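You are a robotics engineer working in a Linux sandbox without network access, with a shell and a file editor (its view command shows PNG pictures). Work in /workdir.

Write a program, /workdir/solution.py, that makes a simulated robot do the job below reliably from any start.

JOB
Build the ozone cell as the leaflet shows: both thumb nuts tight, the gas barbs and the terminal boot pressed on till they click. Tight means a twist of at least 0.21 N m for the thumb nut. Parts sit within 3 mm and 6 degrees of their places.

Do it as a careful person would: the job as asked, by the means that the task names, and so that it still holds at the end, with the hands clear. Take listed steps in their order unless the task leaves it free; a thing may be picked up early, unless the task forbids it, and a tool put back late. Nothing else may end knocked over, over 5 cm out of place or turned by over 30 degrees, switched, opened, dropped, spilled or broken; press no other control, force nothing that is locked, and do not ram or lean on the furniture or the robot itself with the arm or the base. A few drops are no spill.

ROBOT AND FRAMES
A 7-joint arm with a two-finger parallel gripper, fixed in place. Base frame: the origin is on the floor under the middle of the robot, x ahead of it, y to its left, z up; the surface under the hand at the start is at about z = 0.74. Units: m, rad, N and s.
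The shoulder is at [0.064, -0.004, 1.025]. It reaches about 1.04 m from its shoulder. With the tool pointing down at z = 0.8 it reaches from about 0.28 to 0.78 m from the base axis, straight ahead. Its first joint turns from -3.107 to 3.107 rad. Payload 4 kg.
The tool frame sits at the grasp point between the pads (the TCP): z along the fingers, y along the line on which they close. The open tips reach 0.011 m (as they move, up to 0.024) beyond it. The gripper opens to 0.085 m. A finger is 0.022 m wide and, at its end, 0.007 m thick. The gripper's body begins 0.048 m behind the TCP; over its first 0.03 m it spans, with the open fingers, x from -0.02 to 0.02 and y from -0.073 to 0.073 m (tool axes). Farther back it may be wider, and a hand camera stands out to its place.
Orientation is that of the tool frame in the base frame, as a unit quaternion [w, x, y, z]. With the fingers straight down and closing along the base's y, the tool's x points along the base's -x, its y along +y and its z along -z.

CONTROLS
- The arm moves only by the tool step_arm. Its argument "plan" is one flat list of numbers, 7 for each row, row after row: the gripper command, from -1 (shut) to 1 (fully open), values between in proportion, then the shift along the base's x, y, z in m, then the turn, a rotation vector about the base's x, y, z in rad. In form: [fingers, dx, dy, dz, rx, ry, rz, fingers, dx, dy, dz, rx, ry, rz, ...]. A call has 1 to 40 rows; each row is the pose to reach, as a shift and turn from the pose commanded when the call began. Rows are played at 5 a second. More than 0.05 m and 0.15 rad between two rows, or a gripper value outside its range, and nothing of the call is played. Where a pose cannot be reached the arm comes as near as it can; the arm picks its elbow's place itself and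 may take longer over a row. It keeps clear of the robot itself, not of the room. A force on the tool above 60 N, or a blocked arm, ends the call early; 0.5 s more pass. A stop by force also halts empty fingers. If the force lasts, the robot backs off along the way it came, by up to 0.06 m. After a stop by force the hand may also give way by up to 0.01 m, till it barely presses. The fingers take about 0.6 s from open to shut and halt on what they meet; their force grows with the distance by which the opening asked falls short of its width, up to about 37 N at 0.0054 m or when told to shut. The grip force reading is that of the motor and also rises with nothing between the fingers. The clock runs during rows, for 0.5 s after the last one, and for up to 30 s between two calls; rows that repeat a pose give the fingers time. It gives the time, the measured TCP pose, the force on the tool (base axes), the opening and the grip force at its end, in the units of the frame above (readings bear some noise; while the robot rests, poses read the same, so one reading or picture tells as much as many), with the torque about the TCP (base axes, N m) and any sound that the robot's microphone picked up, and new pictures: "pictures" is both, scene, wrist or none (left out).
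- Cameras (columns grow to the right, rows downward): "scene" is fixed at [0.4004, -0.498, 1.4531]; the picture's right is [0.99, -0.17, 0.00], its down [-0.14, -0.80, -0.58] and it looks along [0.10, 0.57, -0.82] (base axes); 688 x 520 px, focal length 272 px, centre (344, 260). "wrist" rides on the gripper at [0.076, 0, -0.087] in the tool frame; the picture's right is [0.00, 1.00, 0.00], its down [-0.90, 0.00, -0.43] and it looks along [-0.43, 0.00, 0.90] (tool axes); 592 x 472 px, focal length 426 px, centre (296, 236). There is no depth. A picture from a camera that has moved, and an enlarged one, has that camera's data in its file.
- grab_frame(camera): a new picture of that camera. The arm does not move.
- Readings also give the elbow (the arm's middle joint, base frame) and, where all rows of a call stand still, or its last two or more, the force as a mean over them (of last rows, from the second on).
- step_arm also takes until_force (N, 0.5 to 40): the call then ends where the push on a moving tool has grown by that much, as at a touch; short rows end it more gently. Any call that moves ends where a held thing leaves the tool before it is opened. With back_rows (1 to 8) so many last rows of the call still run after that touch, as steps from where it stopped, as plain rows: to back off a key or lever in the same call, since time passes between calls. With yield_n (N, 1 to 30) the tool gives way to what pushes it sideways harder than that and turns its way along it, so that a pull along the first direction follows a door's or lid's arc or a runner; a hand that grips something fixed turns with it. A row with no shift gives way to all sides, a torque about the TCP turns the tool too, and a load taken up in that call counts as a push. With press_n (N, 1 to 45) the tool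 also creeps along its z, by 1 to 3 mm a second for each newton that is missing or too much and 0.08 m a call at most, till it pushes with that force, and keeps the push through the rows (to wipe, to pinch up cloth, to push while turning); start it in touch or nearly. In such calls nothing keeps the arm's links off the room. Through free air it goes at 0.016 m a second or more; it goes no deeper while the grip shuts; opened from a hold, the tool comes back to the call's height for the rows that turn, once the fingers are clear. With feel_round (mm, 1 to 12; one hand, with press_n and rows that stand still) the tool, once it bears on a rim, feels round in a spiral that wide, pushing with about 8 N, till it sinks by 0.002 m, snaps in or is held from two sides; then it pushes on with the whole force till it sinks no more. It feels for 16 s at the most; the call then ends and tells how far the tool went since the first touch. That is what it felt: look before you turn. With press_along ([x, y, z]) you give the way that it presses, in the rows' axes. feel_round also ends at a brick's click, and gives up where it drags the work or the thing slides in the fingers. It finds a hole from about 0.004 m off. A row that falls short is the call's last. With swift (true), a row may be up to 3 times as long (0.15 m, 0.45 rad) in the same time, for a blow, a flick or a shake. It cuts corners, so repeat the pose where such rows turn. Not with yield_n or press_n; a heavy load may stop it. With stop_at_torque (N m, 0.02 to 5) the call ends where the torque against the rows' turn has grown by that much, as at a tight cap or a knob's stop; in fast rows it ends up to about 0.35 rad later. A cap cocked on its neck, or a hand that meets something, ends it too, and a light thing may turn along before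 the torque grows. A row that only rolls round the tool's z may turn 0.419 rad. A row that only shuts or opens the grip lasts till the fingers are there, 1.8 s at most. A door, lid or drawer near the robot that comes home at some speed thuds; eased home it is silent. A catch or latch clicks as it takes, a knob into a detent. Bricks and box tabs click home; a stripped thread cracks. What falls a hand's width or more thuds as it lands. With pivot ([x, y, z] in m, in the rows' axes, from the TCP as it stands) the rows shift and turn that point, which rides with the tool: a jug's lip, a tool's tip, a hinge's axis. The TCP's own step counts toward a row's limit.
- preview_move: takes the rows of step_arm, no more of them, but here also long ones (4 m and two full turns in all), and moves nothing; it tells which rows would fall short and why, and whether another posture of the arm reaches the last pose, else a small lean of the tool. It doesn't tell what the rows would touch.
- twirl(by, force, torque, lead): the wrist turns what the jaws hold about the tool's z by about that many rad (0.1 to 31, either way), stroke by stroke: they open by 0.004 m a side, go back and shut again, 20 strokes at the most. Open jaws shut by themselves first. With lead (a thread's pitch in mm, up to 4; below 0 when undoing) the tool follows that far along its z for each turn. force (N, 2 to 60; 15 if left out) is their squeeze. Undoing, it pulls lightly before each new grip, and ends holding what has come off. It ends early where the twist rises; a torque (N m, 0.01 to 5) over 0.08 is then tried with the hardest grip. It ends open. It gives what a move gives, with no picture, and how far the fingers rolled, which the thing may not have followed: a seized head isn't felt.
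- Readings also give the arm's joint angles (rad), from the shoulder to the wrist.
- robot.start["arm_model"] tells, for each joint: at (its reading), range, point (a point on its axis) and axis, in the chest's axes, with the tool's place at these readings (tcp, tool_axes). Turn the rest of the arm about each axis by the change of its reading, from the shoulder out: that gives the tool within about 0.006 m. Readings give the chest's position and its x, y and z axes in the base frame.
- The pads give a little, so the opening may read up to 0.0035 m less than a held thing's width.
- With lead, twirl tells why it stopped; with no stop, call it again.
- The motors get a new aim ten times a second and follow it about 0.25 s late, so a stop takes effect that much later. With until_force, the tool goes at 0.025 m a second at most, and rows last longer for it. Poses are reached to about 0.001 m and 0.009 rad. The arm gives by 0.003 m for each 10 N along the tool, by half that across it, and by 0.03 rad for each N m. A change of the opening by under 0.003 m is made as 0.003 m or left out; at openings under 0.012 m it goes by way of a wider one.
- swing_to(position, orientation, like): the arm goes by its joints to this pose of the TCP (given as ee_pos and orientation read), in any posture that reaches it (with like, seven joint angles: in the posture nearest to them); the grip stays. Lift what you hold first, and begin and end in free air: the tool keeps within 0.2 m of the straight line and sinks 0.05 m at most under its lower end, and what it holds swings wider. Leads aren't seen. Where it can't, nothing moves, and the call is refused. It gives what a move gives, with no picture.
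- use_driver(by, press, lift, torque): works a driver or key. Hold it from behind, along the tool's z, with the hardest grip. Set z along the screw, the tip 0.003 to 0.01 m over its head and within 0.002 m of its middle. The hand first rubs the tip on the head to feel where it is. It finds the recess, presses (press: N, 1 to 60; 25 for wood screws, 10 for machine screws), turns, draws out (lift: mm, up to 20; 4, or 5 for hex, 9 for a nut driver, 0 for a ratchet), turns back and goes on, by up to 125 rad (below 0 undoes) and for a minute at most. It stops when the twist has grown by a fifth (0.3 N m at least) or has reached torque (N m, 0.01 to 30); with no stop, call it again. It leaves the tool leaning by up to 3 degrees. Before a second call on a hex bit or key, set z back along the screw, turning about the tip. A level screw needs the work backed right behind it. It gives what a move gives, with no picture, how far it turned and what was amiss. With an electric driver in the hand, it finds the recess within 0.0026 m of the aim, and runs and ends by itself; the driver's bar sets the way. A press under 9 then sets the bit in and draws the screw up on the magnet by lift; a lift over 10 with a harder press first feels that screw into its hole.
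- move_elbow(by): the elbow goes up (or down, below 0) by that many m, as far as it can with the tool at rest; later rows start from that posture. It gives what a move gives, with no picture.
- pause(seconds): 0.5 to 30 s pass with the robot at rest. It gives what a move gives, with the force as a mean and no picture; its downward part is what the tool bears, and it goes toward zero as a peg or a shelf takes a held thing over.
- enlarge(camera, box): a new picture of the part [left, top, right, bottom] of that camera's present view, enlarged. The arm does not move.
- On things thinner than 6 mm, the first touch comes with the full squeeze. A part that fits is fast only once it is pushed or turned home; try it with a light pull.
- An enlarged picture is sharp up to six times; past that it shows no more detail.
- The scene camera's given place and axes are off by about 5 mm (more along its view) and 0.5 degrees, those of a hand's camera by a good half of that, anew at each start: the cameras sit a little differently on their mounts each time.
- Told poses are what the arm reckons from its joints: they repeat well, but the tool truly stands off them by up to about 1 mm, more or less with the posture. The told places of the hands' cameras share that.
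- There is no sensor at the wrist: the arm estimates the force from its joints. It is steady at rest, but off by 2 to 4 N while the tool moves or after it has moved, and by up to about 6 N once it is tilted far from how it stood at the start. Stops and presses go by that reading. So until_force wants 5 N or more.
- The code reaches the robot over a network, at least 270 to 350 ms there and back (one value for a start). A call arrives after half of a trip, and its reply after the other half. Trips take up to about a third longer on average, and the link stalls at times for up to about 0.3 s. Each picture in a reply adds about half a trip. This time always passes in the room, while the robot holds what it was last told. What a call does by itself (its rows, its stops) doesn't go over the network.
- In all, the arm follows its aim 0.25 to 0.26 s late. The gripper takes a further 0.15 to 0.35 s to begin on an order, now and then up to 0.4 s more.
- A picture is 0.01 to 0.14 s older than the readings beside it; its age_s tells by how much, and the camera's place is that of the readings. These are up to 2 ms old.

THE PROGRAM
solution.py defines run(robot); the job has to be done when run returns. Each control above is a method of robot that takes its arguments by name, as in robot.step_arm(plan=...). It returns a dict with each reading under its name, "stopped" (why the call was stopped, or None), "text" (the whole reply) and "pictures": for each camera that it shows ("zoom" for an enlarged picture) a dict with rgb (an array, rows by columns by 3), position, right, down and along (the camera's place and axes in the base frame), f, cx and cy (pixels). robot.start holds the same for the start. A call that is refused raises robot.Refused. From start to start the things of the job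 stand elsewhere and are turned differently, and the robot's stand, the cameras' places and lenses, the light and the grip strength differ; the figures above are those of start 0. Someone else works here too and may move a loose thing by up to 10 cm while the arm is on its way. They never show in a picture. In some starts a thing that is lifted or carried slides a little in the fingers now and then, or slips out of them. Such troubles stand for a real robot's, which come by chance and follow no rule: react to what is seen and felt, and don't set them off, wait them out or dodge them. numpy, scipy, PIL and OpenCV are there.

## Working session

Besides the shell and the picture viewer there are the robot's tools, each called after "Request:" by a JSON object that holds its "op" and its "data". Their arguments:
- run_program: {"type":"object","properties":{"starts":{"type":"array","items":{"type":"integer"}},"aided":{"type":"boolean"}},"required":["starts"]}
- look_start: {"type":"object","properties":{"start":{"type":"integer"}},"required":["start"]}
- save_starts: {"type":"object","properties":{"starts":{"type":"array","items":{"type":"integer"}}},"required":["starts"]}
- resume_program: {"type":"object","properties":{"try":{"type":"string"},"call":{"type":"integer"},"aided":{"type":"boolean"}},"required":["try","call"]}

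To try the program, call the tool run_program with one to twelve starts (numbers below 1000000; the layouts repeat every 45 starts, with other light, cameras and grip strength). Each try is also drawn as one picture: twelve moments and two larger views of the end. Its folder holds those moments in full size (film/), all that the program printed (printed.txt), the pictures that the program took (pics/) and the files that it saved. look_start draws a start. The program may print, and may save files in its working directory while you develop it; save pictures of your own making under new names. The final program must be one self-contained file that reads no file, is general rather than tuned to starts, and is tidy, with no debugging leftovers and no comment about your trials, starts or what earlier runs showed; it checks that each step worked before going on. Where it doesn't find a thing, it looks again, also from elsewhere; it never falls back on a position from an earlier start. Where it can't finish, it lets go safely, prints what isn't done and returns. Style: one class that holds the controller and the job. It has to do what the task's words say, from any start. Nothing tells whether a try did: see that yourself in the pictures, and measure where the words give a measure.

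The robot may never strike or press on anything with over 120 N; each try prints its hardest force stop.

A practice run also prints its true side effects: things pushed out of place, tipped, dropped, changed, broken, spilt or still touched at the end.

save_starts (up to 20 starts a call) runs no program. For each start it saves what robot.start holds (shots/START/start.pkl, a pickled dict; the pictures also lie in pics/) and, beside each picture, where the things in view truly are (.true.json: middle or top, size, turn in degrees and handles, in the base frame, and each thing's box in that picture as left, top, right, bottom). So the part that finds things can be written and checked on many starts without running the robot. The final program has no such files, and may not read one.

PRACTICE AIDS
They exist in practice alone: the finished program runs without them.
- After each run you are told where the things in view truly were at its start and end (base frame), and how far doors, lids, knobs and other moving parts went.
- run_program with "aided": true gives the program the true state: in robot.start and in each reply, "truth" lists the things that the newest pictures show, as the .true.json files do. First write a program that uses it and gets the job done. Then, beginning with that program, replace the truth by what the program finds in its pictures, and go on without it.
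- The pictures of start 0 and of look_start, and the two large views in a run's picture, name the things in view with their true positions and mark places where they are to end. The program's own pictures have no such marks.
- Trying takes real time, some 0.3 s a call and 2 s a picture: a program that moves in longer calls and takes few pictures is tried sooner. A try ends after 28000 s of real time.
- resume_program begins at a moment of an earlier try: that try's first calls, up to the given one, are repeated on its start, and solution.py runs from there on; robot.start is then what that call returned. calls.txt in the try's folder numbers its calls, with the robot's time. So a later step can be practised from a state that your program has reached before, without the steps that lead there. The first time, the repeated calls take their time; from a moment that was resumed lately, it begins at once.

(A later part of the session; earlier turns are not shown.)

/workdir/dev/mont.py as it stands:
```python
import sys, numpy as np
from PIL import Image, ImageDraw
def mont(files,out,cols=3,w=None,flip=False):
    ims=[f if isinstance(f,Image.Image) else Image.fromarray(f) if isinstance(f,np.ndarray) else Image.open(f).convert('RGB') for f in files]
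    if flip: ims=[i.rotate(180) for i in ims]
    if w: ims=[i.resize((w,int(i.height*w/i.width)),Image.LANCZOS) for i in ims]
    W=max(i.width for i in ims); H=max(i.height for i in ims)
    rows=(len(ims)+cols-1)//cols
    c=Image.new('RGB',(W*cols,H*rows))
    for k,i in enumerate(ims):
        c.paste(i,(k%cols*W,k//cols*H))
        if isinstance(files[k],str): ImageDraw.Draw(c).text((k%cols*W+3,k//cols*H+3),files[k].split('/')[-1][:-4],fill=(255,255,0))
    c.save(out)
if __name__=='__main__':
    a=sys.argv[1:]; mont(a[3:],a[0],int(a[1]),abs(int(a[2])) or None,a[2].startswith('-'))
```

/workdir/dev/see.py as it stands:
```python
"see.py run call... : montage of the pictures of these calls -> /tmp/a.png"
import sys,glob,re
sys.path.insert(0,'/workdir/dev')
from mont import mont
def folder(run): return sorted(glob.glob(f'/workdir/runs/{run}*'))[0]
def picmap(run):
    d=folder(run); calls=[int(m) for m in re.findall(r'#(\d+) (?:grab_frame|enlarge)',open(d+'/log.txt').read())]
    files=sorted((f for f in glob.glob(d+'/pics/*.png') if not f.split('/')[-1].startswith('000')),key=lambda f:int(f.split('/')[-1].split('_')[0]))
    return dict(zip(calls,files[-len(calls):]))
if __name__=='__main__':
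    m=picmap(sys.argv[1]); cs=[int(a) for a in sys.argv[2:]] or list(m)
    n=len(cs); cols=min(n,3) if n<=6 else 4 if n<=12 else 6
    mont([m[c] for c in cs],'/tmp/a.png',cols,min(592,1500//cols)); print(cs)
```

```bash
cd /workdir; cat solution.py | sed -n 1,420p
```

```text
"""Builds the ozone cell of the leaflet: stack, head, thumb nuts, boot, barbs and fan.

Every part has a simple solid model. Parts are found by colour and outline in the hand camera's
pictures, and located by fitting the model's edges. The same models keep the hand clear of things.
Poses are 4 x 4 matrices in the base frame; model sizes are in mm, everything else is in m and rad.
"""
from functools import lru_cache
from itertools import product
from operator import attrgetter, itemgetter
from types import SimpleNamespace

import cv2
import numpy as np
from numpy.linalg import inv, norm
from scipy.spatial.transform import Rotation

MM = 0.001
TABLE = 0.74
SHOULDER = np.array([0.06, 0.0, 1.025])
UPPER_ARM, FOREARM, HAND = 0.4208, 0.3143, 0.3096
JOINT_LIMITS = np.array([3.05, 2.2, 3.05, 2.53, 3.05, 2.04, 3.05])
JOINT_STRIDES = np.array([0.05, 0.05, 1, 0.07, 0.1, 0.1, 0.15])
OPEN = 0.085
PLAY = 0.008  # by so much the fingers open wider than what they pass
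HOVER = 0.1
GIVE = 0.00035  # so far a pushing hand gives way for each N across
STROKE = 0.05  # so far a part is shoved that can't be taken where it lies
LEANS = (0, -0.06, 0.17, -0.17, 0.35, -0.35, 0.52, -0.52, 0.7, -0.7, 0.85, 1.0)
# Offsets at which a seat is felt for: along the camera's view, which judges that way worst, and across it.
NUDGES = sorted((np.array([1.1 * i + 0.55 * j, 0.95 * j]) * MM for i, j in product(range(-4, 5), range(-2, 3))),
                key=lambda nudge: np.hypot(nudge[0], 1.6 * nudge[1]))
RADII, BEARINGS = np.arange(0.2, 1.1, 0.01), np.arange(-1.3, 1.3, 0.015)
FINGERS_DOWN = np.diag([1.0, -1.0, -1.0, 1.0])
first, second, by_score = itemgetter(0), itemgetter(1), attrgetter('score')


def pose(shift=(0, 0, 0), turn=(0, 0, 0)):
    matrix = np.eye(4)
    matrix[:3, :3] = Rotation.from_rotvec(np.array(turn, float)).as_matrix()
    matrix[:3, 3] = shift
    return matrix


def spin(angle):
    cos, sin = np.cos(angle), np.sin(angle)
    return np.array([[cos, -sin, 0, 0], [sin, cos, 0, 0], [0, 0, 1, 0], [0, 0, 0, 1]])


def pitch(angle):
    cos, sin = np.cos(angle), np.sin(angle)
    return np.array([[cos, 0, sin, 0], [0, 1, 0, 0], [-sin, 0, cos, 0], [0, 0, 0, 1]])


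def lifted(matrix, height):
    return pose((0, 0, height)) @ matrix


def level_with(matrix, other):
    return lifted(matrix, other[2, 3] - matrix[2, 3])


def carry(matrix, points):
    return np.asarray(points, float) @ matrix[:3, :3].T + matrix[:3, 3]


def turn_between(start, end):
    return Rotation.from_matrix(end[:3, :3] @ start[:3, :3].T).as_rotvec()


def angle_between(start, end):
    return float(norm(turn_between(start, end)))


def hand_pose(at, heading, lean):
    """The tool pointing down, its camera toward the heading; a lean swings the fingers that way."""
    return pose(at, (0, 0, heading)) @ pitch(-lean) @ FINGERS_DOWN


def wrapped(angle):
    return (angle + np.pi) % (2 * np.pi) - np.pi


def polar(point):
    """How far from the shoulder's axis a point lies, and in which direction."""
    x, y = point[0] - SHOULDER[0], point[1] - SHOULDER[1]
    return np.hypot(x, y), np.arctan2(y, x)


def around(radius, bearing, height):
    x, y = SHOULDER[0] + radius * np.cos(bearing), SHOULDER[1] + radius * np.sin(bearing)
    return np.array([x, y, height + 0 * x])


def gap(one, other):
    """The distance between two poses, seen from above."""
    return float(norm(one[:2, 3] - other[:2, 3]))


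def cells(points):
    """The indices of points in the maps of the table, which are laid out by radius and bearing."""
    return tuple(np.searchsorted(grid, values).clip(0, len(grid) - 1)
                 for grid, values in zip((RADII, BEARINGS), polar(np.transpose(points))))


def unit(vectors):
    return vectors / (norm(vectors, axis=-1, keepdims=True) + 1e-12)


def lathe(profile, x=0, y=0):
    """The cones (x, y, z0, z1, r0, r1) of a turned profile of (radius, height) corners."""
    return [(x, y, z0, z1, r0, r1) for (r0, z0), (r1, z1) in zip(profile, profile[1:]) if z1 > z0]


def skin(model, spacing):
    """Points all over a model's surface."""
    def steps(low, high):
        return np.linspace(low, high, 2 + int(abs(high - low) / spacing))

    points = []
    for x, y, z0, z1, r0, r1 in model.cones:
        rims = [(np.interp(z, (z0, z1), (r0, r1)), z) for z in steps(z0, z1)] + [(r, z1) for r in steps(0, r1)[:-1]]
        points += [(x + r * np.cos(a), y + r * np.sin(a), z) for r, z in rims
                   for a in np.linspace(0, 2 * np.pi, 4 + int(8 * r / spacing), endpoint=False)]
    for box in model.boxes:
        grid = np.stack(np.meshgrid(*(steps(*side) for side in box)), axis=-1).reshape(-1, 3)
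        points += list(grid[(grid[..., None] == box).any((1, 2))])
    return np.array(points)


def shape(cones=(), boxes=(), rims=(), bore=()):
    """A model of cones, boxes (x0, x1, y0, y1, z0, z1), rims of holes (x, y, z, radius) and a bore's profile."""
    rims = np.reshape([*rims, *((0, 0, z, r) for r, z in bore)], (-1, 4)) * MM
    cones, bore = np.reshape(cones, (-1, 6)) * MM, np.reshape(bore, (-1, 2)) * MM
    boxes = np.sort(np.reshape(boxes, (-1, 3, 2)), axis=2) * MM
    angles = np.linspace(0, 2 * np.pi, 20, endpoint=False)
    hulls = [np.array([(x + r * np.cos(a), y + r * np.sin(a), z) for z, r in ((z0, r0), (z1, r1)) for a in angles])
             for x, y, z0, z1, r0, r1 in cones]
    hulls += [np.array([(x, y, z) for x in box[0] for y in box[1] for z in box[2]]) for box in boxes]
    corners = np.vstack(hulls)
    middle = (corners.min(0) + corners.max(0)) / 2
    return SimpleNamespace(cones=cones, boxes=boxes, rims=rims, bore=bore, hulls=hulls, corners=corners,
                           middle=middle, radius=norm(corners - middle, axis=1).max())


def ring(outer, inner, height, chamfer):
    return shape(lathe([(outer, 0), (outer, height)]),
                 bore=[(inner + chamfer, 0), (inner, chamfer), (inner, height - chamfer), (inner + chamfer, height)])


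def joined(parts):
    """One model of several parts, which stand upright at their places and square to the axes."""
    placed = [(SHAPES[one.kind], *one.place[:3, 3]) for one in parts]
    return shape(np.vstack([model.cones + (x, y, z, z, 0, 0) for model, x, y, z in placed]) / MM,
                 np.vstack([model.boxes + [[x], [y], [z]] for model, x, y, z in placed]) / MM,
                 np.vstack([model.rims + (x, y, z, 0) for model, x, y, z in placed]) / MM)


def tip_reach(width):
    """How far the fingertips stand beyond the tool's frame at an opening."""
    return float(np.interp(width, (0.015, 0.038, 0.056, 0.07, 0.085), (0.024, 0.0226, 0.02, 0.0162, 0.011)))


def fingertip(tool, width):
    """The two ends of the fingertips' edge at an opening, the lower one first, and where the tips bear on a level."""
    ends = carry(tool, [(side * 0.011, 0, tip_reach(width)) for side in (1, -1)])
    low, high = sorted(ends, key=lambda end: end[2])
    bearing = low + (high - low) * min(0.5, 0.0016 / (high[2] - low[2] + 1e-9))
    return low, high, np.array([*bearing[:2], low[2]])


@lru_cache(maxsize=64)
def fingers(width):
    """The model of the fingers and their links at an opening."""
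    jaw, tip = width / 2 / MM, tip_reach(width) / MM
    return shape(boxes=[box for s in (-1, 1) for box in (
        (-11, 11, s * jaw, s * (jaw + 7.3), tip - 38, tip), (-11, 11, s * jaw, s * (jaw + 12), tip - 38, tip - 14),
        (-17, 17, s * jaw, s * (jaw + 30), tip - 62, tip - 36))])


# The hand's body with the wrist, and its camera, in the tool's frame.
BODY = shape(lathe([(47, -360), (47, -150), (40, -150), (40, -80)]),
             [(-20, 20, -66, 66, -100, -48), (-54, -30, -20, 20, -140, -85), (35, 80, -10, 10, -135, -105),
              (40, 90, -48, 48, -182, -140)])
CAMERA = shape(boxes=[(66, 108, -22, 22, -125, -82)])
BODY_SKIN = np.vstack([skin(BODY, 0.025), skin(CAMERA, 0.025)])

# The cell's frame lies on the table under the electrode: x along the posts, y toward the fan.
POST = [(6.95, 20), (6.95, 121), (3.85, 121), (3.85, 156.3), (3, 157.4)]
ELECTRODE = [(8, 20), (8, 136), (6.5, 138), (3.4, 138), (3.4, 149.7), (2.4, 152)]
COLLAR = [(10, 16), (10, 20.5)]
SHAPES = {
    'base': shape(lathe(POST, -68) + lathe(POST, 68) + lathe(ELECTRODE),
                  [(-89.5, 89.5, -49.5, 79.5, 0, 20)] + [box for s in (-1, 1) for box in (
                      (31 * s, 36 * s, 48, 72, 20, 44), (22 * s, 31 * s, 48, 51.7, 20, 44),
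                      (22 * s, 31 * s, 68.3, 72, 20, 44))]),
    'seal': shape(lathe([(16.9, 0), (16.9, 8)]), rims=[(0, 0, 8, 8.45)]),
    'tube': ring(12, 8.5, 84, 0),
    'disc': ring(27.9, 12.6, 10, 1.2),
    'spacer': ring(18.9, 12.6, 8, 1.2),
    'nut': shape(lathe([(8, 0), (8, 5), (14.6, 5), (14.6, 14)]), rims=[(0, 0, 14, 4.2), (0, 0, 0, 4.6)]),
    'head': shape(lathe(COLLAR, -33) + lathe(COLLAR, 33), [(-86, 86, -22, 22, 0, 16)],
                  [(0, 0, 16, 8.5), (-68, 0, 16, 4.5), (68, 0, 16, 4.5), (-33, 0, 20.5, 5.4), (33, 0, 20.5, 5.4)]),
    'barb': shape(lathe([(3.1, 0), (4, 1.5), (4, 12), (7.9, 12), (7.9, 21), (3.5, 21), (3.5, 25), (4.5, 25), (3.5, 30),
                         (4.5, 30), (3.5, 35), (4.5, 35), (3.5, 40)]), rims=[(0, 0, 40, 2.2)]),
    'boot': shape(lathe([(9.7, 0), (10.1, 21), (5.8, 28)]), rims=[(0, 0, 0, 5)]),
    'fan': shape(boxes=[(-7.5, 7.5, -30, 30, 0, 60)]),
    'block': shape(boxes=[(-85, 85, -25, 25, 0, 24)]),
}
SKINS = {kind: skin(model, 0.004) for kind, model in SHAPES.items()}

# How each thing may rest on the table, and how many turns about the vertical then look the same.
# A thing that lies on its side points its lower end along x.
ON_SIDE, ON_TOP = (0, -np.pi / 2, 0), (0, np.pi, 0)
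ROUND = 24
RESTS = {(kind, 'upright'): (np.eye(4), ROUND) for kind in ('seal', 'tube', 'disc', 'spacer', 'nut')}
RESTS.update({(kind, 'upright'): (np.eye(4), 2) for kind in ('head', 'fan', 'block')})
RESTS.update({('base', 'upright'): (np.eye(4), 1),
              ('barb', 'lying'): (pose((0.020, 0, 0.008), ON_SIDE), 1),
              ('boot', 'lying'): (pose((0.014, 0, 0.010), ON_SIDE), 1)})
# These are thought of only once a part has gone astray.
TUMBLED = {('boot', 'upright'): (np.eye(4), ROUND),
           ('boot', 'inverted'): (pose((0, 0, 0.028), ON_TOP), ROUND),
           ('barb', 'inverted'): (pose((0, 0, 0.040), ON_TOP), ROUND),
           ('nut', 'inverted'): (pose((0, 0, 0.014), ON_TOP), ROUND),
           ('nut', 'lying'): (pose((0.0095, 0, 0.0146), ON_SIDE), 1),
           ('seal', 'lying'): (pose((0.004, 0, 0.0169), ON_SIDE), 2),
           ('spacer', 'lying'): (pose((0.004, 0, 0.0189), ON_SIDE), 2),
           ('disc', 'lying'): (pose((0.005, 0, 0.0279), ON_SIDE), 2),
           ('tube', 'lying'): (pose((0.042, 0, 0.012), ON_SIDE), 2),
           ('head', 'lying'): (pose((0, 0.008, 0.022), (np.pi / 2, 0, 0)), 1),
           ('fan', 'lying'): (pose((0.030, 0, 0.0075), ON_SIDE), 4)}
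RESTS.update(TUMBLED)
TOPPLED = ('head', 'lying')  # no grip can turn this up, so it is pushed over

# The least and most redness, blueness and brightness of each thing: logarithms, relative to the mat.
COLOURS = {
    'seal': ((0.5, -0.05, -1.8), (2.5, 0.5, 0.4)),
    'boot': ((0.28, -1.8, -1.0), (1.6, -0.03, 0.6)),
    'nut': ((0.1, -1.4, -1.0), (0.62, 0.16, 1.2)),
    'block': ((0.2, -0.7, -0.6), (0.7, 0.05, 0.8)),
    'disc': ((0.08, 0.02, -2.5), (0.34, 0.34, -0.25)),
    'fan': ((0.05, 0.0, -2.5), (0.34, 0.32, -0.08)),
    'spacer': ((0.08, -0.02, -0.2), (0.32, 0.28, 1.2)),
    'tube': ((0.08, -0.12, -0.6), (0.34, 0.2, 1.0)),
    'barb': ((0.06, -0.05, -0.8), (0.34, 0.28, 1.0)),
    'head': ((0.08, 0.1, -0.8), (0.3, 0.38, 0.5)),
    'base': ((0.1, 0.04, -0.7), (0.32, 0.28, 0.8)),
}
MIRRORED = {'barb': 0.16}  # the share of a shiny thing that takes on the mat's colour
KNURLED = {'nut': 0.15}  # the share of a rough thing's edges that strays from its model


def part(width, cover, push, tamp, leeway):
    """How a part is handled.

    width: between the pads; cover: the height above its foot down to which the fingers reach; push: the hardest
    push on it, in N; tamp: the opening at which the fingertips bear on its top; leeway: how high it may seem to sit."""
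    return SimpleNamespace(width=width * MM, cover=cover * MM, push=push, tamp=tamp * MM, leeway=leeway * MM)


PARTS = {'seal': part(34, 1.8, 42, 20, 2), 'tube': part(24, 62, 30, 19, 5), 'disc': part(56, 2, 12, 30, 3),
         'spacer': part(38, 1.8, 12, 29, 4.5), 'head': part(44, 3, 25, 22, 2), 'nut': part(29, 7, 5, 14, 2.5),
         'boot': part(20, 6.5, 48, 0, 2), 'barb': part(9, 24, 50, 0, 2), 'fan': part(60, 42, 15, 0, 2.5)}
RINGS = ('disc', 'spacer')
CLICKING = ('boot', 'barb')
FIXED = ('base', 'head', 'nut', *CLICKING)
THREAD_PITCH, NUT_TORQUE, NUT_GRIP_HEIGHT = 1.25, 0.3, TABLE + 0.1465


def assembly_step(kind, foot, clear, bite, guide='base'):
    """A part's place in the cell, the heights at which its foot clears its seat and enters it, and what guides it."""
    place = pose(np.array(foot) * MM, (0, 0, np.pi / 2 if kind == 'fan' else 0))
    height, clear, bite = TABLE + np.array([foot[2], clear, bite]) * MM
    return SimpleNamespace(kind=kind, place=place, height=height, clear=clear, bite=bite, guide=guide)


STEPS = [
    assembly_step('seal', (0, 0, 20), 158, 138),
    assembly_step('tube', (0, 0, 28), 158, 138),
    *(assembly_step(RINGS[k % 2], (0, 0, 28 + 9 * k + k % 2), 158, 112, 'tube') for k in range(9)),
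    assembly_step('seal', (0, 0, 112), 158, 138),
    assembly_step('head', (0, 0, 121), 158, 144.5),
    assembly_step('nut', (-68, 0, 137), 158, 158),
    assembly_step('nut', (68, 0, 137), 158, 158),
    assembly_step('boot', (0, 0, 138), 152, 152),
    assembly_step('barb', (-33, 0, 130), 146, 142, 'head'),
    assembly_step('barb', (33, 0, 130), 146, 142, 'head'),
    assembly_step('fan', (0, 60, 20), 60, 44),
]


class OzoneCell:
    """The controller and the job."""

    def __init__(self, robot):
        self.robot = robot
        self.drift = np.eye(4)  # from the arm's readings to the frame of the hand camera's told places
        self.clicks = 0
        self.note(robot.start)
        self.on_hand = inv(self.tool) @ self.told_pose(robot.start['pictures']['wrist'])
        self.mount = np.eye(4)  # how the hand camera truly sits, relative to its told place
        self.mat_tint = None  # the colour that the mat has in this camera and this light
        self.aim = self.tool  # the pose last commanded
        self.grip = OPEN  # the opening last commanded
        self.things = []  # what lies about on the mat
        self.built = []  # the base and the parts on it, with their places in the cell's frame
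        self.cell = None
        self.astray = set()  # the kinds of the parts that have slipped or have gone missing
        self.snags = np.zeros((0, 3))  # where the fingertips have met something that isn't known
        self.mirages = []  # the places of things that a closer look didn't bear out
        self.held = None  # the part in the hand, with its pose in the tool's frame
        self.clutter = np.zeros((len(RADII), len(BEARINGS)))  # heights of the things that have no model
        self.inland = np.zeros(self.clutter.shape)  # how far it is to the end of the free mat

    # ------------------------------------------------------------------ the hand camera

    def look(self):
        """A new picture of the hand camera. Once calibrated, the arm's readings are brought in line with its place."""
        picture = self.robot.grab_frame(camera='wrist')['pictures']['wrist']
        if self.built:
            shift = pose(picture['position'] - carry(self.tool, self.on_hand[:3, 3]))
            self.drift, self.aim, self.tool = shift @ self.drift, shift @ self.aim, shift @ self.tool
        return self.prepare(picture, self.tool, self.width)

    @staticmethod
    def told_pose(picture):
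        told = pose(picture['position'])
        told[:3, :3] = Rotation.from_matrix(np.c_[picture['right'], picture['down'], picture['along']]).as_matrix()
        return told

    def prepare(self, picture, tool, width):
        """A view: the picture, smoothed for finding edges, with its camera and the fingers that show in it."""
        rgb = np.asarray(picture['rgb'])
        smooth = cv2.GaussianBlur(rgb.astype(np.float32), (0, 0), 0.7)
        smooth -= 0.5 * smooth.mean(2, keepdims=True)
        grain = np.median(norm(smooth[:, 2:] - smooth[:, :-2], axis=2))
        return SimpleNamespace(rgb=rgb, smooth=smooth, grain=max(1.2, 1.2 * grain), maps=None, f=picture['f'],
                               centre=np.array([picture['cx'], picture['cy']]) - 0.5, told=self.told_pose(picture),
                               tool=tool, screens=[(fingers(width), tool)])

    def camera(self, view):
        return view.told @ self.mount

    def project(self, view, points):
        camera = self.camera(view)
        local = (np.asarray(points) - camera[:3, 3]) @ camera[:3, :3]
        return view.centre + view.f * local[..., :2] / np.maximum(local[..., 2:], 0.005)

    @staticmethod
    def indices(view, pixels):
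        """The rows and columns of the picture that are nearest to some pixels."""
        return tuple(np.round(pixels[..., k]).clip(0, view.rgb.shape[1 - k] - 1).astype(int) for k in (1, 0))

    def on_level(self, view, pixels, height):
        """Where the rays through pixels meet a level plane."""
        camera = self.camera(view)
        flat = (np.asarray(pixels, float) - view.centre) / view.f
        rays = flat @ camera[:3, :2].T + camera[:3, 2]
        return camera[:3, 3] + rays * (height - camera[2, 3]) / np.minimum(rays[..., 2:], -0.01)

    def silhouette(self, view, model, where, corner=(0, 0), size=None):
        """The pixels that a model covers, in the whole picture or in a window of it."""
        mask = np.zeros(view.rgb.shape[:2] if size is None else size, np.uint8)
        for hull in model.hulls:
            pixels = (self.project(view, carry(where, hull)) - corner).clip(-2e4, 2e4)
            cv2.fillConvexPoly(mask, cv2.convexHull(np.round(pixels * 8).astype(np.int32)), 1, shift=3)
        return mask

    # ------------------------------------------------------------------ fitting models to pictures

    @staticmethod
    def distance(model, where, points):
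        """The signed distance of points from a model that stands at a pose."""
        x, y, z = np.moveaxis(carry(inv(where), points), -1, 0).astype(np.float32, order='C')
        solids = [(np.sqrt((x - x0) ** 2 + (y - y0) ** 2) - r0 - (r1 - r0) * ((z - z0) / (z1 - z0)).clip(0, 1),
                   np.maximum(z0 - z, z - z1)) for x0, y0, z0, z1, r0, r1 in model.cones.tolist()]
        solids += [[np.maximum(low - value, value - high) for value, (low, high) in zip((x, y, z), box)]
                   for box in model.boxes.tolist()]
        nearest = np.min([np.sqrt(sum(out.clip(0) ** 2 for out in solid)) + np.max(solid, axis=0).clip(None, 0)
                          for solid in solids], axis=0)
        return np.maximum(nearest, np.interp(z, *model.bore.T[::-1]) - np.hypot(x, y)) if len(model.bore) else nearest

    def outline(self, view, model, where, screens=()):
        """Points on the model's edges that the view can see, and their tangents, in the model's frame."""
        eye = carry(inv(where), self.camera(view)[:3, 3])
        circles, lines = {tuple(rim) for rim in model.rims}, []
        for x, y, z0, z1, r0, r1 in model.cones:
            circles |= {(x, y, z0, r0), (x, y, z1, r1)}
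            away = np.hypot(eye[0] - x, eye[1] - y)
            width = r0 + (r1 - r0) * (eye[2] - z0) / (z1 - z0)
            if abs(width) < away:
                for angle in np.arctan2(eye[1] - y, eye[0] - x) + np.array([-1, 1]) * np.arccos(width / away):
                    lines.append([(x + r * np.cos(angle), y + r * np.sin(angle), z) for z, r in ((z0, r0), (z1, r1))])
        for corners in model.hulls[len(model.cones):]:
            lines += [corners[[i, i + bit]] for bit in (1, 2, 4) for i in range(8) if not i & bit]
        points, tangents = [], []
        for x, y, z, r in sorted(circles):
            angles = np.linspace(0, 2 * np.pi, int(500 * r ** 0.5), endpoint=False)
            points.append(np.c_[x + r * np.cos(angles), y + r * np.sin(angles), np.full(len(angles), z)])
            tangents.append(np.c_[-np.sin(angles), np.cos(angles), 0 * angles])
        for start, end in np.array(lines).reshape(-1, 2, 3):
            count = max(2, int(110 * norm(end - start) ** 0.5))
            points.append(start + np.outer((np.arange(count) + 1) / (count + 1), end - start))
            tangents.append(np.tile(unit(end - start), (count, 1)))
        points, tangents = np.vstack(points), np.vstack(tangents)
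        pixels = self.project(view, carry(where, points))
        seen = np.all((pixels > 5) & (pixels < np.array(view.rgb.shape[1::-1]) - 6), axis=1)
        seen &= norm(np.cross(unit(eye - points), tangents), axis=1) > 0.2
        steps = np.cumsum(np.minimum(0.0005 * 1.15 ** np.arange(160), 0.005))
        for other, at in [(model, where), *screens]:
            doubt = seen.copy()
            if other is not model:
                shadow = cv2.dilate(self.silhouette(view, other, at), np.ones((7, 7)))
                doubt[seen] = shadow[self.indices(view, pixels[seen])] > 0
            apart = norm(carry(at, other.middle) - carry(where, model.middle))
            near = steps[np.abs(steps - apart) < other.radius + model.radius, None]
            rays = carry(where, points[doubt, None] + unit(eye - points[doubt])[:, None] * near)
            seen[doubt] = self.distance(other, at, rays).min(1, initial=1) > (-0.00012 if other is model else 0.0008)
        return points[seen], tangents[seen]
```

```bash
cd /workdir; cat dev/t_206.py; cat dev/off.py; ls runs/043_start450 runs/043_start450/pics | head -60; cat runs/043_start450/printed.txt
```

```text
from off import *
import os
d='/workdir/runs/041_start206/pics/'
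ns=sorted(int(os.path.basename(f).split('_')[0]) for f in glob.glob(d+'*_wrist.png'))
c=blank(); c.astray=set(); c.mirages=[]; c.snags=np.zeros((0,3)); c.built=[]; c.clutter=np.zeros((len(RADII),len(BEARINGS))); c.inland=c.clutter.copy()
tool0=pose((0,0,0)); 
p=loadpic(d+'000_wrist'); 
on=pose((0.076,0,-0.087)); on[:3,:3]=np.c_[(0,1,0),(-0.9047,0,-0.426),(-0.426,0,0.9047)]; c.on_hand=on
def V(n,w=0.085):
    p=loadpic(d+f'{n:03d}_wrist'); c.tool=c.told_pose(p)@inv(c.on_hand); c.width=w; return c.prepare(p,c.tool,w)
def b(x): return f'{x.kind}/{x.rest[0]}{(x.stand[:3,3]*1000).round(0)} tilt{np.degrees(np.arccos(x.stand[2,2].clip(-1,1))):.0f} s{x.score:.2f}' if x else None
views=[V(n) for n in ns[1:8]]; close=[V(n) for n in ns[8:12]]
c.cell=pose((0.567,0,TABLE),(0,0,-np.pi/2)); print(c.adjust(close), six(c.cell))
c.built=[SimpleNamespace(kind='base',place=np.eye(4))]
for v in views+close: c.observe(v)
c.map_clutter(views)
c.built+=[SimpleNamespace(kind=s.kind,place=s.place,meant=s.place) for s in STEPS[:5]]
if __name__=='__main__':
    print([b(x) for x in c.known('spacer')])
    c.astray.add('spacer'); hints=[]
    for n in (184,186,189,191,193,196):
        v=V(n); c.observe(v,'spacer'); s=c.scan(v,'spacer'); print(n,len(c.known('spacer')),[b(x) for x in s]); hints+=[(x,v) for x in s]
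    ims=[overlay(c,v,[('spacer',x.pose)],4,pad=30) for x,v in hints[:6]]
    if ims: show(*ims)
    pickle.dump([x for x,v in hints],open('/tmp/hints.pkl','wb'))
"offline helpers"
import sys,glob,pickle,json,numpy as np,cv2
from PIL import Image
sys.path[:0]=['/workdir','/workdir/dev']
np.set_printoptions(precision=2,suppress=True,linewidth=170)
from mont import mont
import cell as C
from cell import *
C.OzoneCell.astray=set(); C.OzoneCell.mirages=[]; C.OzoneCell.inland=np.ones((len(RADII),len(BEARINGS))); C.OzoneCell.snags=np.zeros((0,3))
def blank():
    c=C.OzoneCell.__new__(C.OzoneCell); c.mount=np.eye(4); c.things=[]; c.fitted=[]; c.cell=None; c.mat=None; c.heights=None; c.held=None
    return c
def T_of(p):
    T=pose(p['tcp']); T[:3,:3]=p['R']; return T
def data():
    for f in sorted(glob.glob('/workdir/runs/008_start*/data.pkl'),key=lambda f:int(f.split('start')[1].split('/')[0])): yield int(f.split('start')[1].split('/')[0]),pickle.load(open(f,'rb'))
def true_cell(D):
    b=[t for t in D['truth'] if t['name']=='cell base'][0]
    return pose((*b['centre'][:2],TABLE),(0,0,np.radians(b['yaw'])))@pose((0,-0.015,0))
def overlay(c,v,items,scale=2,crop=True,screens=(),pad=12):
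    im=cv2.resize(v.rgb,None,fx=scale,fy=scale,interpolation=cv2.INTER_CUBIC); allp=[]
    for m,T in items:
        m=SHAPES[m] if isinstance(m,str) else m
        P,t=c.outline(v,m,T,[*screens,*v.screens])
        if not len(P): continue
        px,n=c.normals(v,T,P,t); miss,ok=c.match(v,px,n,1.5); allp.append(px)
        for p,k in zip(px,ok&(abs(miss)<0.8)): cv2.circle(im,tuple(np.round(((p+.5)*scale-.5)*8).astype(int)),6,(0,255,0) if k else (255,0,255),-1,shift=3)
    if crop and allp:
        a=np.vstack(allp); l,t=np.maximum(a.min(0)-pad,0)*scale; r,b=(a.max(0)+pad)*scale; im=im[int(t):int(b),int(l):int(r)]
    return im
def loadpic(path):
    p=json.load(open(path+'.json')); p['rgb']=np.array(Image.open(path+'.png').convert('RGB')); return p
def state(run,tag):
    c=C.OzoneCell.__new__(C.OzoneCell); c.__dict__.update(pickle.load(open(glob.glob(f'/workdir/runs/{run}*/state_{tag}.pkl')[0],'rb'))); return c
def view_of(c,run,n,width=0.05):
    p=loadpic(glob.glob(f'/workdir/runs/{run}*/pics/{n:03d}_*.png')[0][:-4]); c.tool=c.told_pose(p)@np.linalg.inv(c.on_hand if hasattr(c,'on_hand') else c.lens.told); c.width=width
    return c.prepare(p,c.tool,width)
def show(*ims):
    h=max(i.shape[0] for i in ims); Image.fromarray(np.hstack([np.pad(i,((0,h-i.shape[0]),(0,4),(0,0))) for i in ims])).save('/tmp/a.png')
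def six(T): return np.r_[T[:3,3]*1000,np.degrees(Rotation.from_matrix(T[:3,:3]).as_rotvec())]
import see,re
def at_look(run,call):
    "controller state and view at a look of a run"
    d=see.folder(run); S=pickle.load(open(d+'/looks.pkl','rb'))[call]
    c=C.OzoneCell.__new__(C.OzoneCell); c.__dict__.update({k:pickle.loads(v) for k,v in S.items()})
    return c,c.prepare(loadpic(see.picmap(run)[call][:-4]),c.tool,c.width)
def looks(run,what):
    "calls of the pictures that were followed by a log line starting with what"
    out=[]; call=None; kind=None
    for l in open(see.folder(run)+'/log.txt'):
        if m:=re.search(r'#(\d+) grab_frame',l): call=int(m[1])
        if l.startswith('==== step'): kind=l.split()[-1]
        if l.startswith(what): out.append((kind,call))
    return out
runs/043_start450:
calls.txt
film
film.png
pics
printed.txt
solution.py

runs/043_start450/pics:
000_scene.json
000_scene.png
000_wrist.json
000_wrist.png
003_wrist.json
003_wrist.png
005_wrist.json
005_wrist.png
008_wrist.json
008_wrist.png
010_wrist.json
010_wrist.png
012_wrist.json
012_wrist.png
015_wrist.json
015_wrist.png
017_wrist.json
017_wrist.png
020_wrist.json
020_wrist.png
023_wrist.json
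023_wrist.png
025_wrist.json
025_wrist.png
027_wrist.json
027_wrist.png
030_wrist.json
030_wrist.png
032_wrist.json
032_wrist.png
035_wrist.json
035_wrist.png
037_wrist.json
037_wrist.png
The cell is not finished, as the base of the cell is not to be seen. Not done: seal, tube, disc, spacer, disc, spacer, disc, spacer, disc, spacer, disc, seal, head, nut, nut, boot, barb, barb, fan.
```

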